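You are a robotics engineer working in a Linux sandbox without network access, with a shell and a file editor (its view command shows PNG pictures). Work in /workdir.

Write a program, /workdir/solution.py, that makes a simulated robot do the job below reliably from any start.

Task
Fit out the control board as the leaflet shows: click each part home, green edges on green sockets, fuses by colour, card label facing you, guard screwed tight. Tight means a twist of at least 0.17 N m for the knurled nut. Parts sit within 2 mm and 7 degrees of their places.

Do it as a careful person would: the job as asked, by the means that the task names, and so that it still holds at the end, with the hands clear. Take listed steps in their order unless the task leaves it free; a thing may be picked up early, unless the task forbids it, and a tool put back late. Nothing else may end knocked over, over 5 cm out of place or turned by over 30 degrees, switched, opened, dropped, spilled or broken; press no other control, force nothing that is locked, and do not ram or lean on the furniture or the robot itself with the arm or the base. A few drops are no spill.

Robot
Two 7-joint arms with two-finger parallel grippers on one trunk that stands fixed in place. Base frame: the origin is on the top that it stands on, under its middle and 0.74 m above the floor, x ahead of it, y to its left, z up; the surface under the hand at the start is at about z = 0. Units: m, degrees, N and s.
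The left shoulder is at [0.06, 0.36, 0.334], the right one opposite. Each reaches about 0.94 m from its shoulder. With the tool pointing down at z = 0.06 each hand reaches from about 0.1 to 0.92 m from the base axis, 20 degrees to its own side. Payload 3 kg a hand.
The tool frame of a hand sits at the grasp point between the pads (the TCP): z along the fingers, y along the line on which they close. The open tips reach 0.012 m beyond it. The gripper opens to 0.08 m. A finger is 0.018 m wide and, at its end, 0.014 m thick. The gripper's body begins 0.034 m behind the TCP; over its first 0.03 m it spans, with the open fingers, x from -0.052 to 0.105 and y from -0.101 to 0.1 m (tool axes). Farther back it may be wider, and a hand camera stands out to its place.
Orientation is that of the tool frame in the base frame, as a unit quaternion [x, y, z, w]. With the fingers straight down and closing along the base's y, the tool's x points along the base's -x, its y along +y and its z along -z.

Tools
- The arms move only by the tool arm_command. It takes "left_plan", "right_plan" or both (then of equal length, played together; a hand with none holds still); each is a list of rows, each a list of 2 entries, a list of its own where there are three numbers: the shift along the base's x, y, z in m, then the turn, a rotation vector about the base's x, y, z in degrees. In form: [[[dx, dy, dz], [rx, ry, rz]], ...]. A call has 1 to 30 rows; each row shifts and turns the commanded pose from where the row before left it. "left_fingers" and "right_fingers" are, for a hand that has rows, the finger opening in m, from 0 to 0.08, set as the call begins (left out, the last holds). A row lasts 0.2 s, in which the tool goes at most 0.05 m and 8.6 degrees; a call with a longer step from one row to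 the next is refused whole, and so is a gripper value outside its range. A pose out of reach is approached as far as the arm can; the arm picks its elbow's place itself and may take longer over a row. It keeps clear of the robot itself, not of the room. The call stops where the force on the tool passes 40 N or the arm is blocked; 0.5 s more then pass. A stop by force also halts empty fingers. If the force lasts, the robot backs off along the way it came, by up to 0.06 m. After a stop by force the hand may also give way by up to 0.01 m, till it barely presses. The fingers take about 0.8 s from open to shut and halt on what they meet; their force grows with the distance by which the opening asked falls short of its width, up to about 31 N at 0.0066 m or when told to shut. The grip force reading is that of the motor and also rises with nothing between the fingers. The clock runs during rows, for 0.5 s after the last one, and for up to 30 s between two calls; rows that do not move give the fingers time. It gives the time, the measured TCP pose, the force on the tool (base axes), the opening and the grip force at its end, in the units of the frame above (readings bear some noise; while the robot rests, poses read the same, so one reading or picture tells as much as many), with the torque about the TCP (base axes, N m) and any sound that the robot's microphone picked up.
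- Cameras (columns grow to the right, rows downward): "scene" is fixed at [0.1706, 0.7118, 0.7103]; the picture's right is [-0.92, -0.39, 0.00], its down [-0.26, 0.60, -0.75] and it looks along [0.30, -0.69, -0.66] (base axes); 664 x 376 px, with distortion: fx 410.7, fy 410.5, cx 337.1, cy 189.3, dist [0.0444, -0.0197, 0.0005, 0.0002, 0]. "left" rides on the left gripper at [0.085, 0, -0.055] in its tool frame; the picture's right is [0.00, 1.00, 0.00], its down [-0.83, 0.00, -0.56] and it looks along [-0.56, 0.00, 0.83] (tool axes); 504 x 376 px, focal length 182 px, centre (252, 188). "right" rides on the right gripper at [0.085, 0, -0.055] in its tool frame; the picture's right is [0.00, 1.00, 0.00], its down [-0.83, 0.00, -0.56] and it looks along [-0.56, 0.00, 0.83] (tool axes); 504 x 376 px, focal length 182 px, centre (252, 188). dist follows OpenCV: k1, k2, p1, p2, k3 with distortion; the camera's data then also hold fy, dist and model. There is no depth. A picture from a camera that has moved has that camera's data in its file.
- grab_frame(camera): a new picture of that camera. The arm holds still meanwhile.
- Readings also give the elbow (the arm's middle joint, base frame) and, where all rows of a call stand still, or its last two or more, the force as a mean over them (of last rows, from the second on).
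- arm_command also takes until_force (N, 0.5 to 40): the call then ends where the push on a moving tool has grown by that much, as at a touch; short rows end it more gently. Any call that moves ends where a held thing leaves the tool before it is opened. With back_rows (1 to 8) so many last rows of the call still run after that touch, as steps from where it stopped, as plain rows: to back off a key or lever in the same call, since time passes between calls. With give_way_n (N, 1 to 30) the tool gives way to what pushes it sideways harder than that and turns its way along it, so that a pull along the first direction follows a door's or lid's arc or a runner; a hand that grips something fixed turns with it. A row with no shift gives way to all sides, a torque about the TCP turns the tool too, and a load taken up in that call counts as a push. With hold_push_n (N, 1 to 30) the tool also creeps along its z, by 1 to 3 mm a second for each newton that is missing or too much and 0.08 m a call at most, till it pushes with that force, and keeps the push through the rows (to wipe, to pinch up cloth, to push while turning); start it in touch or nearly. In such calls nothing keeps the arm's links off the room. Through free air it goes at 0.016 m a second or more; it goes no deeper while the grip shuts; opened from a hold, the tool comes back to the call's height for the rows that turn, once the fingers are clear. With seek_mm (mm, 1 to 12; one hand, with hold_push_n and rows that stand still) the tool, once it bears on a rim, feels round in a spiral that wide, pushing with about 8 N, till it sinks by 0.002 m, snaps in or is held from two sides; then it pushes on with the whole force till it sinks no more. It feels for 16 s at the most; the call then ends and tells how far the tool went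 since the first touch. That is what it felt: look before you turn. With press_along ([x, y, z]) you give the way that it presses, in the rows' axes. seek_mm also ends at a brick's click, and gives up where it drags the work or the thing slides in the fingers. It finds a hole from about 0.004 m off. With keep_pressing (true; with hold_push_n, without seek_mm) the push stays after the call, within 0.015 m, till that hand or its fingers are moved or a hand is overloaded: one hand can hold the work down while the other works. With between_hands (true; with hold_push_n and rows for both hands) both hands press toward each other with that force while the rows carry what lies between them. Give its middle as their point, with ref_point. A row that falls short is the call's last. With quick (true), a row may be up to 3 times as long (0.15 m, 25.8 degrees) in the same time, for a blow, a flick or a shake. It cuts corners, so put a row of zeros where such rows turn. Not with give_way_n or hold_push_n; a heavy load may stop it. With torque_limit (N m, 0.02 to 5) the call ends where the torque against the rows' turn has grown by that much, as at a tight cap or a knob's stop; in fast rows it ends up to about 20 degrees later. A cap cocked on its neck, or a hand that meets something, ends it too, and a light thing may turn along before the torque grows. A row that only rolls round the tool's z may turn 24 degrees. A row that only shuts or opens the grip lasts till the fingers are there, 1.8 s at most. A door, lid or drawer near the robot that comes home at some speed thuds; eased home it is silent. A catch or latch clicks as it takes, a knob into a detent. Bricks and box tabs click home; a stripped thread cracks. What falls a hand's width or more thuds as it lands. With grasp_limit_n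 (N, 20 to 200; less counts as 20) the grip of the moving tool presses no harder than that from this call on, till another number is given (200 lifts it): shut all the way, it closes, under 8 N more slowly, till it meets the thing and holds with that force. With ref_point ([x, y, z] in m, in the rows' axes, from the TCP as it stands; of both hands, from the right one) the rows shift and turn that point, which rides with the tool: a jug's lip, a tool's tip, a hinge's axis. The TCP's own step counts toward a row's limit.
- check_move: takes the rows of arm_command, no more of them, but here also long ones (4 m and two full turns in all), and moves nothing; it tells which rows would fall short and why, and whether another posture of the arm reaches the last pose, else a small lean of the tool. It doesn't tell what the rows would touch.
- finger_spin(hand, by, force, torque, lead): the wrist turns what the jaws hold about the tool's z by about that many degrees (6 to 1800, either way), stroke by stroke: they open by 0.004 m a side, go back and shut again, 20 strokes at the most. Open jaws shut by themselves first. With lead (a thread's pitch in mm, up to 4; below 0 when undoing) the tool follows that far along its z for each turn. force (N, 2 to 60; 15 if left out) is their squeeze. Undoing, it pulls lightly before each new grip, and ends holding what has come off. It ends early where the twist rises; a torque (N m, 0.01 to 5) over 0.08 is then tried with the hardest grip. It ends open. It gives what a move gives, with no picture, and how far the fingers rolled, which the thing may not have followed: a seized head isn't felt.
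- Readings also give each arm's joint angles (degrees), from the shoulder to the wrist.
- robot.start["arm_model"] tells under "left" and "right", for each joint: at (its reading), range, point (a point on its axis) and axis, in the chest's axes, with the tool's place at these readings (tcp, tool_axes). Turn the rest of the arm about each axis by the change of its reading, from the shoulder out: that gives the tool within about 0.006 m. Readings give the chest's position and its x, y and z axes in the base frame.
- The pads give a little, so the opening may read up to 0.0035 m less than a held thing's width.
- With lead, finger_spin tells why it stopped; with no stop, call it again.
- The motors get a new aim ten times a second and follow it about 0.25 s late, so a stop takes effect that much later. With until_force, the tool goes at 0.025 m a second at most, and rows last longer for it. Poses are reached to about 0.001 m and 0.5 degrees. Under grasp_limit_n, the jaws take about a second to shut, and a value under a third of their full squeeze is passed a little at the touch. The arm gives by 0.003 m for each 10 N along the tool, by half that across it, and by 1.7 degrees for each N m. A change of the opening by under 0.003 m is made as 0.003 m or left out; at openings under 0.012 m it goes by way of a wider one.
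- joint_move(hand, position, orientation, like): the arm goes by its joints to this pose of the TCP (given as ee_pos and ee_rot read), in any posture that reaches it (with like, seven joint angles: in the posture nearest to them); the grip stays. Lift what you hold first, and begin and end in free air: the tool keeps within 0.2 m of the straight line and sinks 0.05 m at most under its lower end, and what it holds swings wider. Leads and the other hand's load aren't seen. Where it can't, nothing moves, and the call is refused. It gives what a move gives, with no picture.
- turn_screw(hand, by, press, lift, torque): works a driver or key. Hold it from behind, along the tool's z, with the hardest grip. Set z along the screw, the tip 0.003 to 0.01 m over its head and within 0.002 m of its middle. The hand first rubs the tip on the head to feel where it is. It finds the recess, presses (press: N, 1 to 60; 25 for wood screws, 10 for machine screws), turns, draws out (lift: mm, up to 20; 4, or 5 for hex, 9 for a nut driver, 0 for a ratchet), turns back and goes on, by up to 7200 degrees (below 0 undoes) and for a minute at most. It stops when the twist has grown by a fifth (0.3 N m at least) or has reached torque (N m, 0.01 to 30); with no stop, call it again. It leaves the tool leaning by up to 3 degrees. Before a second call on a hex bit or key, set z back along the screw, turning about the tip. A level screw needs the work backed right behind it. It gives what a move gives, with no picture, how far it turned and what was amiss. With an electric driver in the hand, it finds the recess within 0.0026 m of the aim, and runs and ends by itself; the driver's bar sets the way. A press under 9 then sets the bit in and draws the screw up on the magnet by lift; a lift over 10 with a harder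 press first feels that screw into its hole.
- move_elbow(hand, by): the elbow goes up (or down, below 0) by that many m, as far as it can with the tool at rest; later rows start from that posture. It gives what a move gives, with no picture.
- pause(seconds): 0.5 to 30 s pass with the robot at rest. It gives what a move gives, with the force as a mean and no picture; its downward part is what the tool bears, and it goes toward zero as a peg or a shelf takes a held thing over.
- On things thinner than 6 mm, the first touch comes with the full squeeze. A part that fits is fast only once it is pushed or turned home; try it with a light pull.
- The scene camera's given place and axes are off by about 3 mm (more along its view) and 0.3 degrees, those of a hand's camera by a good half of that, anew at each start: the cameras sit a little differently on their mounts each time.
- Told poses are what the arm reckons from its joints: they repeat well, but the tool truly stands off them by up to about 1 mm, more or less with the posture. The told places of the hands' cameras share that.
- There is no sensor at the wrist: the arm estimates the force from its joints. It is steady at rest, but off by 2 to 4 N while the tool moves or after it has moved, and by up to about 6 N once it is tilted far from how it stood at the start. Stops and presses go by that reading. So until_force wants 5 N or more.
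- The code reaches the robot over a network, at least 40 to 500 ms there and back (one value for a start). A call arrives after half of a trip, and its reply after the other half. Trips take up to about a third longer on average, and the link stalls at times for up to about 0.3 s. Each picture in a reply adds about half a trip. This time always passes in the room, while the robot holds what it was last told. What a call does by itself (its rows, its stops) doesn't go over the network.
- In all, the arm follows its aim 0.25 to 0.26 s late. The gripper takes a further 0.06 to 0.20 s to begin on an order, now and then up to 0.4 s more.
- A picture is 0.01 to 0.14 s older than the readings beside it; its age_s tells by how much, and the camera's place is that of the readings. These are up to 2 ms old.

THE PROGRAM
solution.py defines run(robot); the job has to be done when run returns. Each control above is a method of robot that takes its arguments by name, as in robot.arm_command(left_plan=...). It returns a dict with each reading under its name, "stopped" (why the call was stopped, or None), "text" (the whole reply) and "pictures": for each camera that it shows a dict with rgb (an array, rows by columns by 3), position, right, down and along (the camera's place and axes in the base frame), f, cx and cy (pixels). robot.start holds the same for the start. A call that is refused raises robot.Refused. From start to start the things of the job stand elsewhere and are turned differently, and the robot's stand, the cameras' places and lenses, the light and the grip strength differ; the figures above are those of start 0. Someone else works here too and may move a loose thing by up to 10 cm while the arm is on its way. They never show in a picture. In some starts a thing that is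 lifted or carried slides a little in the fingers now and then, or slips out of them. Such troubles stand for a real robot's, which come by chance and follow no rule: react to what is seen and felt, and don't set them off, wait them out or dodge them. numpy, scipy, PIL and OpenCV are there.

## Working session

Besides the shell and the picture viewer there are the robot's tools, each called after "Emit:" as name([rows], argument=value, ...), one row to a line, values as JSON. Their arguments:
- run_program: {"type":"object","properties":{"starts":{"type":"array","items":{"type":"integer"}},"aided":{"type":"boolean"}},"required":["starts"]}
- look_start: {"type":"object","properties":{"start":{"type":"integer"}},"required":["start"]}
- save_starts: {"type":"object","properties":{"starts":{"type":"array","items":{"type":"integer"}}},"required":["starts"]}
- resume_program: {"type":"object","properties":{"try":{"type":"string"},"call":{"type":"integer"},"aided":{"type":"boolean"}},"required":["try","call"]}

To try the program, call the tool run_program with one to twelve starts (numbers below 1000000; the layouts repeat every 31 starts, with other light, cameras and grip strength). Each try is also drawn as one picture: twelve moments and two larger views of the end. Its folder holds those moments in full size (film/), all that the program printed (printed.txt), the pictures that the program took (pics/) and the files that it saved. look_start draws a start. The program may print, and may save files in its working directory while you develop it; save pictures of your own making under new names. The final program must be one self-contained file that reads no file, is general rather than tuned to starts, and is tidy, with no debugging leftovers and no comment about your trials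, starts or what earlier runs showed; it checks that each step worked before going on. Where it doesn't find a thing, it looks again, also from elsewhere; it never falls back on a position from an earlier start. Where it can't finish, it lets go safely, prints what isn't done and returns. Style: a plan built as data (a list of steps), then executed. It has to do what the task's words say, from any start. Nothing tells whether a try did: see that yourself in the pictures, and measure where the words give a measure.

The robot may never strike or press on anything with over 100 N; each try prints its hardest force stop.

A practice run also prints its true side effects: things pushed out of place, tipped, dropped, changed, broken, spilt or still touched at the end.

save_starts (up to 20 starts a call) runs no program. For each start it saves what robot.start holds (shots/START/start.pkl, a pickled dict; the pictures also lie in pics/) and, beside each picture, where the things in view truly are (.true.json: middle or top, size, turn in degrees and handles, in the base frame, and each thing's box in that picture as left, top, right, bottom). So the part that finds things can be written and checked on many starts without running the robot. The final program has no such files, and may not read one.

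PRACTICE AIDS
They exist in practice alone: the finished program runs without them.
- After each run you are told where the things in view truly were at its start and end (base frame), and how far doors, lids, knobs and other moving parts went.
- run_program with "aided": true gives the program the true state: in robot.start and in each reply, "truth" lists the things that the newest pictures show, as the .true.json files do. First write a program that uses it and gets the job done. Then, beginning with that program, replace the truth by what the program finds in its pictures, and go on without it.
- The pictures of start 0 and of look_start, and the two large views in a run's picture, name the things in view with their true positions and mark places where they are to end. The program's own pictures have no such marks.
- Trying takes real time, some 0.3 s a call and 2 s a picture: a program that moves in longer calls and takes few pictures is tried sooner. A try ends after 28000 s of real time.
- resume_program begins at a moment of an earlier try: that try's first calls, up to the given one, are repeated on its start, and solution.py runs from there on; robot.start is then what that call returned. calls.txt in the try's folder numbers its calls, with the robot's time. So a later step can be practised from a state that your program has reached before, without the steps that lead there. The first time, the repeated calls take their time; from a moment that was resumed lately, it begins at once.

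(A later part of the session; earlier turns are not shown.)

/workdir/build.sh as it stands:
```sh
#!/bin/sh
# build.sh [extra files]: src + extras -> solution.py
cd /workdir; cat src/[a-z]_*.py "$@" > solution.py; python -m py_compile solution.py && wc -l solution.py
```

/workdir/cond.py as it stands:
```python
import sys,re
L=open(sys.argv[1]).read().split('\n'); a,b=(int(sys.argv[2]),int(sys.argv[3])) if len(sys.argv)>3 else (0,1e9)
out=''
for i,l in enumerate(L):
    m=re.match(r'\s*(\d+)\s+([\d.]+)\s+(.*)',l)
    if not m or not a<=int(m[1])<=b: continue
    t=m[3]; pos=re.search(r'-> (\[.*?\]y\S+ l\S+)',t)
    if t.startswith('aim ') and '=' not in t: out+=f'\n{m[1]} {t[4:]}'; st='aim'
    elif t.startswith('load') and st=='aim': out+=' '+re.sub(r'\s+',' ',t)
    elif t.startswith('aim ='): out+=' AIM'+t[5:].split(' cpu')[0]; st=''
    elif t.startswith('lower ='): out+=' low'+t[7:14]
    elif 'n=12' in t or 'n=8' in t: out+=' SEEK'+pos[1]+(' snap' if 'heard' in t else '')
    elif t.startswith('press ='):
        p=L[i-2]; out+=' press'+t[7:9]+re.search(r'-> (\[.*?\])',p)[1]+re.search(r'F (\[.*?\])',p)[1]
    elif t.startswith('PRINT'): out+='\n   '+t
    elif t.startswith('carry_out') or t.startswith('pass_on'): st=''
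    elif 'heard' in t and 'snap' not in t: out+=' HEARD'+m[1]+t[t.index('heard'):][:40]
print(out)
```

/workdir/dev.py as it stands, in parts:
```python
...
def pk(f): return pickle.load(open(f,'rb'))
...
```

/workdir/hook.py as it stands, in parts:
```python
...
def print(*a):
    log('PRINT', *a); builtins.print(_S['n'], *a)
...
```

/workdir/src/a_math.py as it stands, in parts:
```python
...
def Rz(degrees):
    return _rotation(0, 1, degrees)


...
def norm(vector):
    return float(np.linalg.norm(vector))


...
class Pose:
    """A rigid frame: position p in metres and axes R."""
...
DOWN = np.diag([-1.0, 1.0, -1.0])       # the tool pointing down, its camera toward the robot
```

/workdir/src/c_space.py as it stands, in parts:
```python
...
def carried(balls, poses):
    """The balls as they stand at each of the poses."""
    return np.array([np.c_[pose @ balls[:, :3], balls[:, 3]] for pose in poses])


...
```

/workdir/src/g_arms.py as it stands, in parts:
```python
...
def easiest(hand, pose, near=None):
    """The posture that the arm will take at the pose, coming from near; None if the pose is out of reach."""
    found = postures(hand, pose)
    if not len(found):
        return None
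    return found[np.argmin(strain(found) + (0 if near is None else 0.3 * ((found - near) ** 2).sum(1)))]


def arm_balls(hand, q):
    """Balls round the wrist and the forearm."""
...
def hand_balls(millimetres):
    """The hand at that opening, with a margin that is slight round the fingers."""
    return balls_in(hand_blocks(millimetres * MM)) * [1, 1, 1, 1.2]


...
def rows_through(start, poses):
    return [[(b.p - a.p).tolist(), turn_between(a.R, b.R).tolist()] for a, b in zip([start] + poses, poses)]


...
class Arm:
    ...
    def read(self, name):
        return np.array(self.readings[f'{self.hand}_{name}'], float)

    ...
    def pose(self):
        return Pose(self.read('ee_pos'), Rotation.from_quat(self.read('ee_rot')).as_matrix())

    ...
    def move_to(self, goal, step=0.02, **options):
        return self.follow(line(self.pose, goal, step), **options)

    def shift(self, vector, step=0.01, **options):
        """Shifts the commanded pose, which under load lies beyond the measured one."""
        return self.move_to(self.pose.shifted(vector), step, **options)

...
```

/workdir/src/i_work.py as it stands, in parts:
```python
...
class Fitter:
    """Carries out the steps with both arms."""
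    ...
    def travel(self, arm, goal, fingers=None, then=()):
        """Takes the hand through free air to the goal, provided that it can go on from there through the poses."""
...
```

```bash
cd /workdir && python cond.py runs/021_start26/log.txt | cut -c1-330; python cond.py runs/021_start2/log.txt | cut -c1-330
```

```text
53 right driver E1 load [0.3 0.3 -0.5] [0. 0. 0.] s0.71 AIM [342.9 -14.8 42.7]y90 l0,0 low 0.0073 SEEK[343.2 -13.8 43.7]y90 l0,-0 press F[343.8 -12.7 42.2][-8.2, -7.6, 34.6]
68 right driver E1 load [0.0 0.2 -1.2] [0. 1.7 0. ] s0.73 AIM [342.8 -15.8 41.3]y90 l2,0 low 0.0052 SEEK[343.1 -17.2 43.4]y90 l3,-0 press T[343.1 -16.9 42.1][-4.5, -1.1, 13.3]
102 left driver E0 load [2.0 -0.1 -1.1] [0. 1.9 0. ] s0.54 AIM [344.1 10.6 42.0]y-90 l-2,0 low 0.0070 SEEK[344.1 9.0 43.2]y-90 l-2,0 press F[344.6 8.2 39.8][-4.1, 9.1, 33.7]
119 left driver E0 load [2.3 -0.1 -2.3] [0. 2. 0.] s0.53 AIM [344.0 10.2 40.9]y-90 l-2,0 low 0.0068 SEEK[342.5 11.4 43.7]y-89 l-2,-0 press T[342.8 11.9 42.5][-4.4, 8.5, 23.1]
158 left driver Z load [1.0 -0.1 -0.1] [ 1.5 0. 180. ] s0.68 AIM [342.3 40.1 43.5]y90 l1,0 low 0.0017 press F[342.9 39.3 41.5][-2.7, 8.6, 34.6]
173 left driver Z load [0.7 0.0 -1.9] [ 3.1 0. 180. ] s0.68 AIM [342.4 39.6 41.8]y90 l2,0 low 0.0017 press F[342.9 39.1 40.9][-3.2, 9.4, 36.8]
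188 left driver Z load [1.1 -0.0 -2.9] [ 4.1 0. 180. ] s0.68 AIM [342.3 40.0 40.8]y90 l3,0 low 0.0020 press F[342.8 39.3 40.7][-5.4, 7.3, 38.1]
   PRINT driver Z: the stepper driver does not click home
222 right driver Z load [2.1 0.2 -1.9] [-0. -1.5 -0. ] s0.78 AIM [343.0 43.8 41.0]y90 l-1,-0 low 0.0083 SEEK[342.3 44.7 43.3]y90 l-1,-0 press F[342.4 45.3 39.9][-2.0, -7.9, 32.4]
239 right driver Z load [2.1 0.2 -2.0] [ 0. 0.4 -0. ] s0.74 AIM [343.1 43.1 41.0]y90 l0,0 low 0.0017 press F[343.7 44.6 42.0][-2.2, -7.4, 34.2]
254 right driver Z load [2.7 0.2 -2.2] [ 0. 2.7 -0. ] s0.76 AIM [343.0 42.5 40.7]y90 l3,0 low 0.0016 press F[342.0 43.8 41.7][-4.2, -6.6, 33.1]
   PRINT driver Z: the stepper driver does not click home
286 right driver Z load [-0.3 0.3 -0.5] [ 0. -2.4 0. ] s0.76 AIM [342.9 42.1 42.5]y90 l-2,-0 low 0.0019 press T[343.1 41.3 42.9][-1.8, -3.7, 8.0]
322 right driver Y load [0.9 0.2 -1.1] [ 0. -2.6 0. ] s0.69 AIM [342.6 71.4 41.7]y90 l-3,0 low 0.0026 press T[343.0 70.2 43.0][-2.5, -8.5, 13.8]
355 left driver X load [0.4 -0.1 -0.6] [ 0. -0.3 0. ] s0.45 AIM [344.3 96.2 42.8]y-90 l0,0 low 0.0074 SEEK[342.7 96.3 43.8]y-90 l-0,-0 snap
387 right blue fuse load [-0.3 -0.1 1.9] [0. 0.5 0. ] s0.51 AIM [284.0 112.8 42.9]y90 l1,-0 low 0.0042 press T[285.0 113.1 41.9][0.5, 0.3, -0.1]
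   PRINT yellow fuse: the right hand did not get hold of the yellow fuse
   PRINT yellow fuse: the left hand did not get hold of the yellow fuse
569 right yellow fuse load [0.7 -0.1 0.3] [0. 0.9 0. ] s0.68 AIM [284.1 79.4 41.3]y90 l1,0 low 0.0042 press T[284.7 79.8 40.9][2.7, -0.6, 11.9]
589 right wireless module load [0.1 0.1 1.2] [ 0. -0.9 0. ] s0.56 AIM [284.5 33.3 35.1]y90 l-1,0 low 0.0073 SEEK[285.1 32.7 39.7]y90 l-1,-0 press T[285.2 32.7 36.3][-2.9, -5.3, 19.9]
614 left memory card load [0.8 -0.0 -0.3] [-0. 0.1 0. ] s0.67 AIM [285.5 -23.2 46.8]y-90 l-0,-0 low 0.0092 press T[285.3 -23.4 45.7][-0.2, 3.5, 4.4]
636 left guard load [-0.3 0.2 -0.2] [-0. 0.3 0. ] s0.38 AIM [344.1 40.6 61.4]y-90 l-0,0 low 0.0082 SEEK[342.4 40.9 60.9]y-90 l-0,-0
653 left right nut load [0.0 0.0 0.0] [0. 0. 0.] s1.00 AIM [342.9 -44.0 71.1]y0 l0,-0 low 0.0055
730 right left nut load [-2.8 0.0 1.1] [-0. 0.5 0. ] s0.73 AIM [345.0 127.4 71.0]y-105 l-1,0 low 0.0065

53 left driver E1 load [1.7 -0.1 -1.0] [ 6.2 0. 179.9] s0.64 AIM [342.8 -66.3 43.1]y90 l4,0 low 0.0018 press F[343.0 -67.2 41.2][-0.4, 0.1, 5.3]
74 left driver E1 load [1.5 -0.1 -2.8] [ 7.5 0. 179.8] s0.59 AIM [342.5 -66.7 41.2]y90 l5,0 low 0.0017 press F[343.2 -67.5 41.0][-4.1, 10.1, 35.1]
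92 left driver E1 load [2.4 -0.1 -4.0] [ 6. 0. 179.9] s0.54 AIM [342.7 -65.2 40.2]y90 l4,0 low 0.0073 SEEK[342.6 -66.9 42.9]y91 l3,-1 press F[343.0 -67.3 41.1][-3.5, 9.4, 33.5]
   PRINT driver E1: the stepper driver does not click home
132 left driver E1 load [1.1 -0.1 -1.8] [-0. 0.1 0. ] s0.56 AIM [344.2 -67.5 41.8]y-90 l-0,0 low 0.0052 SEEK[342.6 -66.8 44.0]y-89 l0,-1 press T[342.6 -66.6 42.6][-0.3, 4.6, 17.2]
   PRINT driver E0: the left hand does not get to [ 0.13 -0.13  0.07]
   PRINT driver E0: the stepper driver is no longer where it was
242 left driver E0 load [1.9 -0.1 -1.5] [ 2.3 0. 180. ] s0.69 AIM [342.5 -37.1 42.4]y90 l1,0 low 0.0069 SEEK[343.1 -38.4 44.4]y90 l1,-0 press F[343.2 -38.7 41.4][-7.6, 8.8, 35.2]
259 left driver E0 load [1.9 -0.1 -1.5] [ 2.3 0. 180. ] s0.69 AIM [342.6 -37.0 42.4]y90 l1,0 low 0.0050 SEEK[342.9 -38.5 40.8]y90 l2,0 press F[342.9 -38.5 40.7][-5.6, 9.1, 32.1]
274 left driver E0 load [1.9 -0.1 -1.5] [ 2.3 0. 180. ] s0.69 AIM [342.5 -37.0 42.4]y90 l1,0 low 0.0048 SEEK[342.9 -38.4 40.9]y90 l1,0 press F[342.9 -38.4 40.8][-6.7, 10.5, 33.7]
   PRINT driver E0: the stepper driver does not click home
308 left driver E0 load [1.0 -0.0 -0.7] [-0. 0.4 0. ] s0.48 AIM [344.0 -39.3 42.6]y-90 l-0,0 low 0.0061 SEEK[343.0 -37.9 43.8]y-90 l-0,0 snap
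   PRINT driver Z: the right hand does not get to [0.3  0.3  0.08]
365 right driver Z load [1.5 0.1 1.0] [0. 1.7 0. ] s0.75 AIM [343.0 -8.0 43.8]y90 l2,0 low 0.0076 SEEK[343.6 -6.8 45.0]y90 l2,0 press F[344.5 -5.1 38.4][-0.5, -3.8, 3.4]
383 right driver Z load [1.7 0.1 1.2] [-0. 0.9 0. ] s0.60 AIM [343.0 -7.5 44.3]y90 l1,0 low -0.001 press T[343.0 -8.6 41.3][-2.3, -9.6, 17.6]
418 left driver Y load [1.8 -0.0 -1.1] [ 2.5 0. 180. ] s0.67 AIM [342.6 19.4 42.6]y90 l2,0 low 0.0067 SEEK[343.5 17.6 44.6]y90 l2,0 press F[343.4 17.1 41.5][-5.0, 7.4, 34.8]
434 left driver Y load [3.8 -0.0 -1.5] [ 4. 0. 180.] s0.39 AIM [342.6 21.0 42.6]y90 l3,0 low -0.002 press F[342.1 21.2 39.0][-0.3, -2.2, 0.0]
443 left driver Y load [3.9 -0.0 -2.1] [ 1.8 0. 180. ] s0.34 AIM [342.9 21.6 41.8]y90 l1,0 low -0.002 press F[342.7 21.6 38.8][3.3, -2.9, 3.7]
   PRINT driver Y: the stepper driver does not click home
472 right driver Y load [1.8 0.1 -1.0] [ 0. 2.1 -0. ] s0.77 AIM [342.8 20.4 41.8]y90 l2,-0 low 0.0075 SEEK[342.3 21.7 42.9]y90 l2,-0 press F[343.7 23.2 38.6][-1.5, -2.5, 10.7]
491 right driver Y load [3.2 0.1 -3.3] [ 0. 3.9 -0. ] s0.73 AIM [342.9 21.2 39.7]y90 l4,-0 low -0.000 press F[342.9 22.8 38.8][-5.1, -7.7, 35.5]
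506 right driver Y load [4.5 0.1 -4.3] [ 0. 5.2 -0. ] s0.75 AIM [342.8 22.0 38.8]y90 l5,-0 low 0.0002 press F[343.2 22.9 38.9][-4.6, -7.5, 35.9]
   PRINT driver Y: the stepper driver does not click home
545 left driver Y load [1.1 -0.1 -1.6] [-0. 1.5 0. ] s0.31 AIM [344.1 17.7 41.9]y-90 l-1,0 low 0.0010 press F[344.7 16.2 38.6][-4.4, 4.1, 28.7]
561 left driver Y load [2.3 -0.1 -1.7] [-0. 3.4 0. ] s0.31 AIM [344.3 17.4 41.8]y-90 l-3,0 low -0.000 press F[344.6 17.1 41.4][-3.4, 7.5, 34.7]
575 left driver Y load [2.7 -0.2 -2.3] [-0. 2.3 0. ] s0.31 AIM [344.2 16.5 41.0]y-90 l-2,0 low -0.001 press F[344.3 15.9 38.7][-4.6, 5.3, 35.5]
   PRINT driver Y: the stepper driver does not click home
611 right driver Y load [2.0 0.1 -1.1] [-0. 3.3 0. ] s0.73 AIM [343.0 19.8 41.8]y90 l3,-0 low 0.0072 SEEK[342.3 21.6 42.4]y90 l3,-0 press F[342.8 22.5 41.3][-4.3, -6.1, 33.8]
627 right driver Y load [1.4 0.1 -1.7] [-0. 3.4 0. ] s0.74 AIM [343.0 19.4 41.3]y90 l3,-0 low 0.0014 press T[343.2 18.7 41.5][-5.5, -11.9, 25.1]
   PRINT driver X: the right hand does not get to [0.15 0.21 0.08]
   PRINT driver X: the right hand does not get to [0.15 0.21 0.08]
   PRINT driver X: the right hand does not get to [0.15 0.21 0.08]
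712 right driver X load [0.4 0.1 0.1] [ 0. -0.6 0. ] s0.75 AIM [342.9 48.3 42.4]y90 l-1,-0 low 0.0067 SEEK[343.1 44.8 45.3]y90 l0,-0 press T[343.2 45.2 43.7][-4.5, -3.0, 19.2]
753 right blue fuse load [0.9 -0.3 1.5] [0. 0.8 0. ] s0.56 AIM [283.8 64.0 42.6]y90 l1,0 low 0.0048 SEEK[285.1 63.5 42.2]y90 l1,1 snap
788 right yellow fuse load [-0.3 -0.3 2.3] [0. 0.5 0. ] s0.68 AIM [284.1 28.8 43.5]y90 l1,0 low 0.0045 SEEK[282.9 29.0 45.7]y90 l-0,-1 press T[284.3 29.3 42.4][1.3, -7.0, 18.5]
809 right wireless module load [0.3 0.1 -0.2] [-0. -0.5 -0. ] s0.58 AIM [284.3 -16.4 33.5]y90 l-0,-0 low 0.0064 SEEK[284.7 -17.8 37.5]y90 l0,-0 press T[284.9 -17.7 35.9][-0.1, -4.6, 13.4]
   PRINT memory card: the left hand does not get to [ 0.28 -0.32  0.1 ]
844 left memory card load [-0.1 0.1 0.8] [-0. -0.1 -0. ] s0.41 AIM [284.5 -72.1 47.4]y90 l-0,-0 low 0.0111 SEEK[284.9 -70.0 45.2]y90 l-0,-0 snap
864 right guard load [0.1 0.1 -0.8] [-0. 0.4 0. ] s0.50 AIM [343.0 -8.7 59.5]y90 l0,0 low 0.0002
882 left right nut load [-4.7 0.0 1.1] [ 0. 0.3 -0. ] s0.21 AIM [338.7 -94.2 72.3]y0 l0,-0 low 0.0044
892 left right nut load [-8.8 0.1 3.1] [-0. -0.9 -0. ] s0.28 AIM [335.0 -93.9 74.4]y0 l-0,1 low 0.0024
903 left right nut load [-12.1 0.1 4.2] [-0. -2.3 -0. ] s0.27 AIM [332.3 -94.3 75.8]y0 l-0,2 low 0.0006
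   PRINT right nut: the nut does not take on its stud
935 left right nut load [-3.3 0.0 -0.1] [ 0. 0.3 -0. ] s0.23 AIM [340.2 -94.2 71.5]y0 l0,-0 low 0.0042
945 left right nut load [-8.0 0.0 2.0] [-0. -2.5 -0. ] s0.28 AIM [336.3 -94.1 74.0]y0 l-0,2 low 0.0016
955 left right nut load [-10.7 0.2 3.6] [-0. -3.4 -0. ] s0.28 AIM [334.0 -94.0 75.9]y0 l-0,3 low -0.001
   PRINT right nut: the nut does not take on its stud
986 left right nut load [-4.2 0.1 1.1] [ 0. -1.2 0. ] s0.22 AIM [339.5 -94.0 72.9]y0 l-0,1 low 0.0037
996 left right nut load [-7.5 0.1 2.9] [ 0. -2.9 0. ] s0.29 AIM [336.9 -94.2 74.9]y0 l-0,3 low 0.0012
1007 left right nut load [-9.4 0.2 3.6] [ 0. -6.1 -0. ] s0.37 AIM [336.1 -94.0 76.3]y0 l-0,6 low -0.000
   PRINT right nut: the nut does not take on its stud
1039 left right nut load [-4.4 0.0 1.4] [ 0. -1.7 0. ] s0.21 AIM [339.6 -94.0 73.5]y0 l-0,2 low 0.0030
1049 left right nut load [-7.8 0.2 3.7] [ 0. -2.1 -0. ] s0.33 AIM [336.6 -94.2 75.6]y0 l-0,2 low 0.0009
1060 left right nut load [-9.9 0.2 4.6] [ 0. -3.9 -0. ] s0.34 AIM [335.0 -93.9 76.9]y0 l-0,4 low -0.001
   PRINT right nut: the nut does not take on its stud
1092 left right nut load [-3.4 0.0 0.5] [-0. -0. -0.] s0.23 AIM [340.1 -94.0 72.2]y0 l-0,0 low 0.0040
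1102 left right nut load [-8.1 0.1 2.6] [-0. -3.3 0. ] s0.28 AIM [336.3 -94.1 74.7]y0 l-0,3 low 0.0009
1112 left right nut load [-9.7 0.2 3.6] [-0. -4.9 0. ] s0.36 AIM [335.4 -94.4 76.1]y0 l-0,5 low -0.001
   PRINT right nut: the nut does not take on its stud
1143 left right nut load [-3.9 0.1 0.7] [ 0. -0.1 -0. ] s0.25 AIM [339.8 -94.0 72.4]y0 l-0,0 low 0.0034
1153 left right nut load [-8.5 0.1 2.7] [ 0. -3.4 -0. ] s0.31 AIM [335.9 -94.1 74.8]y0 l-0,3 low -0.002
1163 left right nut load [-10.6 0.2 4.4] [ 0. -3.1 -0. ] s0.37 AIM [333.9 -94.1 76.6]y0 l-0,3 low -0.002
   PRINT right nut: the nut does not take on its stud
   PRINT Not done: right nut, left nut
```

```bash
cd /workdir && grep -h "\. check" runs/021_*/log.txt | cut -c1-330 | awk '{$1=$1};1' | cut -d' ' -f1,5- | awk 'NR%4==1' | head -14; cat tmp/e.py tmp/e2.py
```

```text
147 ['left hand would fall short: row 8, 9, 10, 11, 14 (row 8: the arm would meet the other arm; short by 0.019 m and 2.0 degrees; no clear posture reaches the last pose from here; it does with the tool turned by [3.0, 14.0, 4.0] degrees about the base axes)']
153 ['left hand would fall short: row 17, 18, 22 (row 17: the arm would meet the other arm; short by 0.007 m and 0.0 degrees; no clear posture reaches the last pose from here; it does with the tool turned by [3.0, 14.0, 4.0] degrees about the base axes)']
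319 ['right hand would fall short: row 23, 24 (row 23: the arm would meet the other arm; short by 0.006 m and 1.0 degrees; another posture of the arm reaches the last pose)']
325 ['right hand would fall short: row 11, 12, 13, 14, 15, 16, 17, 18, 19 (row 11: joint 1 at its end (1 is at the shoulder); short by 0.07 m and 0.0 degrees; another posture of the arm reaches the last pose)']
332 ['left hand would fall short: row 13, 14 (row 13: joint 2, 4 at its end (1 is at the shoulder); short by 0.02 m and 0.0 degrees; another posture of the arm reaches the last pose)']
338 ["left hand would fall short: row 12 (row 12: the arm would meet the robot's body; short by 0.017 m and 0.0 degrees; another posture of the arm reaches the last pose)"]
644 ['right hand would fall short: row 12, 13, 14, 15, 16, 17, 18 (row 12: the arm would meet the other arm; short by 0.025 m and 2.0 degrees; no clear posture reaches the last pose from here; it does with the tool turned by [10.0, -11.0, 0.0] degrees about the base axes)']
650 ['right hand would fall short: row 22, 23, 24, 25, 26, 27 (row 22: the arm would meet the other arm; short by 0.022 m and 0.0 degrees; no clear posture reaches the last pose from here; it does with the tool turned by [10.0, -11.0, 0.0] degrees about the base axes)']
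662 ['right hand would fall short: row 13, 14, 15, 16, 17, 18, 19, 20, 21, 22, 23, 24 (row 13: joint 1 at its end (1 is at the shoulder); short by 0.022 m and 0.0 degrees; no clear posture reaches the last pose from here; it does with the tool turned by [5.0, 14.0, 0.0] degrees about the base axes)']
669 ['right hand would fall short: row 19, 20, 21, 22, 23, 24, 25 (row 19: the arm would meet the other arm; short by 0.016 m and 0.0 degrees; another posture of the arm reaches the last pose)']
826 ['left hand would fall short: row 21, 22, 23, 24, 25, 26, 27 (row 21: the arm would meet the other arm; short by 0.014 m and 1.0 degrees; no clear posture reaches the last pose from here; it does with the tool turned by [0.0, 15.0, 0.0] degrees about the base axes)']
832 ['left hand would fall short: row 27 (row 27: the arm would meet the other arm; short by 0.018 m and 0.0 degrees; no clear posture reaches the last pose from here; it does with the tool turned by [0.0, 15.0, 0.0] degrees about the base axes)']
32 ['right hand would fall short: row 19, 20, 21, 22, 23, 24, 25 (row 19: the arm would meet the other arm; short by 0.029 m and 2.0 degrees; no clear posture reaches the last pose from here; it does with the tool turned by [-7.0, 13.0, -3.0] degrees about the base axes)']
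exec(open('/workdir/cal.py').read())
def inhand(view,load,context,spread):
    bare = View(view.image, view.p, view.R, view.f, view.centre, knuckles_mesh(view.opening).placed(view.tool))
    swing = np.degrees(0.4 * MM / np.linalg.norm(load.pose @ load.kind.corners, axis=1).max())
    posed=lambda x: Pose(x[:3] * MM, Ry(x[3])) @ load.pose
    x, share, amount = fit_model([bare], lambda x: load.kind.mesh.placed(view.tool @ posed(x)), spread, np.array([0.4, 0.4, 0.4, swing]),(2.5, 1.6, 1.0, 0.6, 0.6), context=context + pads_mesh(view.opening).placed(view.tool))
    return Thing(load.kind, posed(x), share, amount),x
E={}
SP=[(2,.4,2,2),(1,.3,1,1),(.5,.3,.7,.5)]
A=aims(sys.argv[1])
for run,n,step in A[int(sys.argv[2])::2]:
    v=rv(run,n); B=true_board(run); t=near_truth(v,v.tool@np.array([0,0,.012])); k=step.kind
    yaw=t['yaw'] if k is not NUT else heading(-v.tool.R)
    g=min(k.fitting,key=lambda g:norm(turn_between((v.tool@g.pose.inverse()).R,Rz(yaw)))); load=Thing(k,g.pose.inverse())
    seated=joined(*[s.kind.mesh.placed(B@s.seat) for s in PLAN[:PLAN.index(step)]])
    hid=View(v.image,v.p,v.R,v.f,v.centre,v.blocker+seated+load.mesh.placed(v.tool))
    b=refined([hid],Thing(BOARD,B),(3,3,1.5,1),(1.0,.6,.6),2); eb=(b.pose@step.seat).p-(B@step.seat).p
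    r=[]
    for sp in SP:
        f,x=inhand(v,load,b.mesh+seated,sp); r.append(np.r_[v.tool.R.T@(v.tool@f.middle-t['centre']-eb)*1e3,x[3],f.share])
    r.append(np.r_[v.tool.R.T@(v.tool@load.middle-t['centre']-eb)*1e3,0,0])
    E.setdefault((k.name[-6:],v.hand[0]),[]).append(r)
pickle.dump(E,open(f'tmp/e{sys.argv[2]}.pkl','wb'))
import pickle,numpy as np
np.set_printoptions(precision=2,suppress=True,linewidth=200)
A,B=[pickle.load(open(f'tmp/e{i}.pkl','rb')) for i in (0,1)]
for k in sorted({*A,*B}):
    r=np.array(A.get(k,[])+B.get(k,[])); print(k,len(r))
    for i in range(r.shape[1]): print('   ',i,r[:,i].mean(0),r[:,i].std(0))
```

```bash
cd /workdir && cat > tmp/probe.py <<'EOF'


def run(robot):
    import pickle, re
    f = Fitter(robot); out = []
    for arm in f.arms.values():
        arm.shift((-0.03, 0, max(0.34 - arm.pose.p[2], 0)), 0.03)
    L, R = f.arms['left'], f.arms['right']
    f.rest(L)
    f.travel(R, Pose((0.38, -0.12, 0.30), DOWN))
    for k, rest in enumerate((None, Pose((0.0, 0.80, 0.45), Rz(90) @ DOWN))):
        if rest: L.move_to(rest, 0.04)
        print(L.read('joint angles'), L.read('elbow'), R.read('joint angles'))
        for z, yaw in itertools.product((0.03, 0.12), (-90, -45, 0, 45, 90, 135)):
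            if k and yaw not in (0, 90): continue
            for tx, ty in ((0.06, 0.36), (0.14, 0.45), (0.22, 0.5), (0.32, 0.5), (0.0, 0.2)):
                a = Pose((0.36, 0.0, z), Rz(yaw) @ DOWN); b = Pose((tx, ty, z), a.R)
                path = [a] + [Pose(a.p + s * (b.p - a.p), a.R) for s in np.linspace(0.25, 1, 29)]
                r = robot.check_move(right_plan=rows_through(R.pose, path))
                t = r.get('right hand would fall short')
                if t:
                    m = re.search(r'\(row (\d+): ([^;]*); short by ([\d.]+)', t); p = path[int(m[1]) - 1]
                    out.append((k, z, yaw, tx, ty, p.p, m[2], float(m[3])))
                else: out.append((k, z, yaw, tx, ty, None, '', 0))
    pickle.dump(out, open('probe.pkl', 'wb'))
EOF
./build.sh tmp/probe.py
```

```text
1802 solution.py
```

Emit:
run_program(starts=[0])

```text
start 0: the program ran to its end; ended at 28 s after 87 calls; force stops 0; side effects: none; picture: runs/022_start0/film.png
truly, at the start (base frame, m): driver guard middle [0.534, -0.148, 0.005], turned 5.0 degrees; stepper driver middle [0.401, 0.289, 0.008], turned -91.0 degrees; stepper driver middle [0.383, 0.353, 0.008], turned 113.0 degrees; stepper driver middle [0.43, 0.171, 0.008], turned 175.0 degrees; stepper driver middle [0.236, 0.237, 0.008], turned -89.0 degrees; stepper driver middle [0.323, 0.319, 0.008], turned 119.0 degrees; fuse middle [0.355, -0.09, 0.002], turned -111.0 degrees; fuse middle [0.307, -0.068, 0.002], turned -103.0 degrees; wireless module middle [0.442, 0.042, 0.007], turned 81.0 degrees; knurled nut middle [0.344, -0.144, 0.007], turned -158.0 degrees; knurled nut middle [0.417, -0.061, 0.007], turned 137.0 degrees; leaflet middle [0.607, 0.19, 0.133],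 turned -99.0 degrees; slot rack middle [0.237, -0.12, 0.009], turned -80.0 degrees
truly, at the end (base frame, m): driver guard middle [0.534, -0.148, 0.005], turned 5.0 degrees; stepper driver middle [0.401, 0.289, 0.008], turned -91.0 degrees; stepper driver middle [0.383, 0.353, 0.008], turned 113.0 degrees; stepper driver middle [0.43, 0.171, 0.008], turned 175.0 degrees; stepper driver middle [0.236, 0.237, 0.008], turned -89.0 degrees; stepper driver middle [0.323, 0.319, 0.008], turned 119.0 degrees; fuse middle [0.355, -0.09, 0.002], turned -111.0 degrees; fuse middle [0.307, -0.068, 0.002], turned -103.0 degrees; wireless module middle [0.442, 0.042, 0.007], turned 81.0 degrees; memory card middle [0.246, -0.169, 0.021], turned -80.0 degrees; knurled nut middle [0.344, -0.144, 0.007], turned -158.0 degrees; knurled nut middle [0.417, -0.061, 0.007], turned 137.0 degrees; slot rack middle [0.237, -0.12, 0.009], turned -80.0 degrees; leaflet middle [0.607, 0.19, 0.133], turned -99.0 degrees
[-34.5 -30.2 -26.1 146.  -14.7  62.3   9.1] [-0.0389  0.336   0.6438] [ 14.6 -25.5  21.5 148.1  10.9  56.3  28.1]
[-49.6 -28.2 -39.1 122.5 -17.3  80.9   7.8] [-0.0402  0.3231  0.643 ] [ 14.6 -25.5  21.5 148.1  10.9  56.3  28. ]
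```

```bash
cd /workdir && cat > tmp/p2.py <<'EOF'
exec(open('/workdir/dev.py').read())
for k,z,yaw,tx,ty,p,why,sh in pk('runs/022_start0/probe.pkl'):
    if p is None: print(k,z,yaw,tx,ty,'ok'); continue
    pose=Pose(p,Rz(yaw)@DOWN); q=easiest('right',pose); ax=np.array([0.06,0.36])
    if q is None: print('none'); continue
    hb=carried(hand_balls(80),[pose])[0]; ab=arm_balls('right',q)
    d=lambda b:(np.linalg.norm(b[:,:2]-ax,axis=1)-b[:,3]).min()
    print(k,z,yaw,p[:2].round(2),why[-9:],sh,'tcp %.3f hand %.3f arm %.3f flange %.3f wrist %.3f'%(norm(p[:2]-ax),d(hb),d(ab),norm(ab[0,:2]-ax),norm(ab[1,:2]-ax)))
EOF
python tmp/p2.py | grep -v "ok$" | grep -v "t's body"| cut -c1-110
```

```text
0 0.03 -45 [0.27 0.33] other arm 0.006 tcp 0.212 hand 0.115 arm 0.120 flange 0.212 wrist 0.188
none
0 0.03 0 [0.16 0.23] other arm 0.012 tcp 0.163 hand 0.077 arm 0.095 flange 0.163 wrist 0.235
none
0 0.03 45 [0.25 0.41] other arm 0.004 tcp 0.192 hand 0.091 arm 0.105 flange 0.192 wrist 0.173
none
0 0.03 90 [0.16 0.23] other arm 0.005 tcp 0.163 hand 0.092 arm 0.095 flange 0.163 wrist 0.235
none
0 0.03 135 [0.16 0.23] other arm 0.005 tcp 0.163 hand 0.107 arm 0.095 flange 0.163 wrist 0.235
0 0.03 135 [0.24 0.42] other arm 0.013 tcp 0.192 hand 0.091 arm 0.097 flange 0.192 wrist 0.165
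none
0 0.12 -45 [0.18 0.22] other arm 0.005 tcp 0.188 hand 0.069 arm 0.120 flange 0.188 wrist 0.225
0 0.12 -45 [0.24 0.25] other arm 0.012 tcp 0.214 hand 0.095 arm 0.146 flange 0.214 wrist 0.225
0 0.12 -45 [0.28 0.27] other arm 0.013 tcp 0.240 hand 0.129 arm 0.163 flange 0.240 wrist 0.231
none
0 0.12 0 [0.18 0.22] other arm 0.005 tcp 0.188 hand 0.100 arm 0.120 flange 0.188 wrist 0.257
0 0.12 0 [0.22 0.28] other arm 0.007 tcp 0.181 hand 0.074 arm 0.113 flange 0.181 wrist 0.221
0 0.12 0 [0.27 0.31] other arm 0.006 tcp 0.218 hand 0.099 arm 0.150 flange 0.218 wrist 0.233
none
0 0.12 45 [0.18 0.22] other arm 0.005 tcp 0.188 hand 0.081 arm 0.120 flange 0.188 wrist 0.257
0 0.12 45 [0.22 0.28] other arm 0.007 tcp 0.181 hand 0.075 arm 0.113 flange 0.181 wrist 0.221
0 0.12 45 [0.27 0.31] other arm 0.007 tcp 0.218 hand 0.120 arm 0.150 flange 0.218 wrist 0.233
none
0 0.12 90 [0.18 0.22] other arm 0.005 tcp 0.188 hand 0.114 arm 0.120 flange 0.188 wrist 0.257
0 0.12 90 [0.22 0.28] other arm 0.007 tcp 0.181 hand 0.079 arm 0.113 flange 0.181 wrist 0.221
0 0.12 90 [0.27 0.31] other arm 0.006 tcp 0.218 hand 0.110 arm 0.150 flange 0.218 wrist 0.233
none
0 0.12 135 [0.18 0.22] other arm 0.005 tcp 0.188 hand 0.132 arm 0.120 flange 0.188 wrist 0.257
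0 0.12 135 [0.22 0.29] other arm 0.013 tcp 0.170 hand 0.111 arm 0.102 flange 0.170 wrist 0.210
0 0.12 135 [0.27 0.33] other arm 0.014 tcp 0.212 hand 0.141 arm 0.144 flange 0.212 wrist 0.222
none
1 0.03 0 [0.16 0.23] other arm 0.012 tcp 0.163 hand 0.077 arm 0.095 flange 0.163 wrist 0.235
none
1 0.03 90 [0.16 0.23] other arm 0.006 tcp 0.163 hand 0.092 arm 0.095 flange 0.163 wrist 0.235
none
1 0.12 0 [0.18 0.22] other arm 0.009 tcp 0.188 hand 0.100 arm 0.120 flange 0.188 wrist 0.257
1 0.12 0 [0.23 0.27] other arm 0.003 tcp 0.191 hand 0.087 arm 0.123 flange 0.191 wrist 0.233
1 0.12 0 [0.27 0.31] other arm 0.013 tcp 0.218 hand 0.099 arm 0.150 flange 0.218 wrist 0.233
none
1 0.12 90 [0.18 0.22] other arm 0.008 tcp 0.188 hand 0.114 arm 0.120 flange 0.188 wrist 0.257
1 0.12 90 [0.23 0.27] other arm 0.007 tcp 0.191 hand 0.091 arm 0.123 flange 0.191 wrist 0.233
1 0.12 90 [0.27 0.31] other arm 0.006 tcp 0.218 hand 0.110 arm 0.150 flange 0.218 wrist 0.233
none
```

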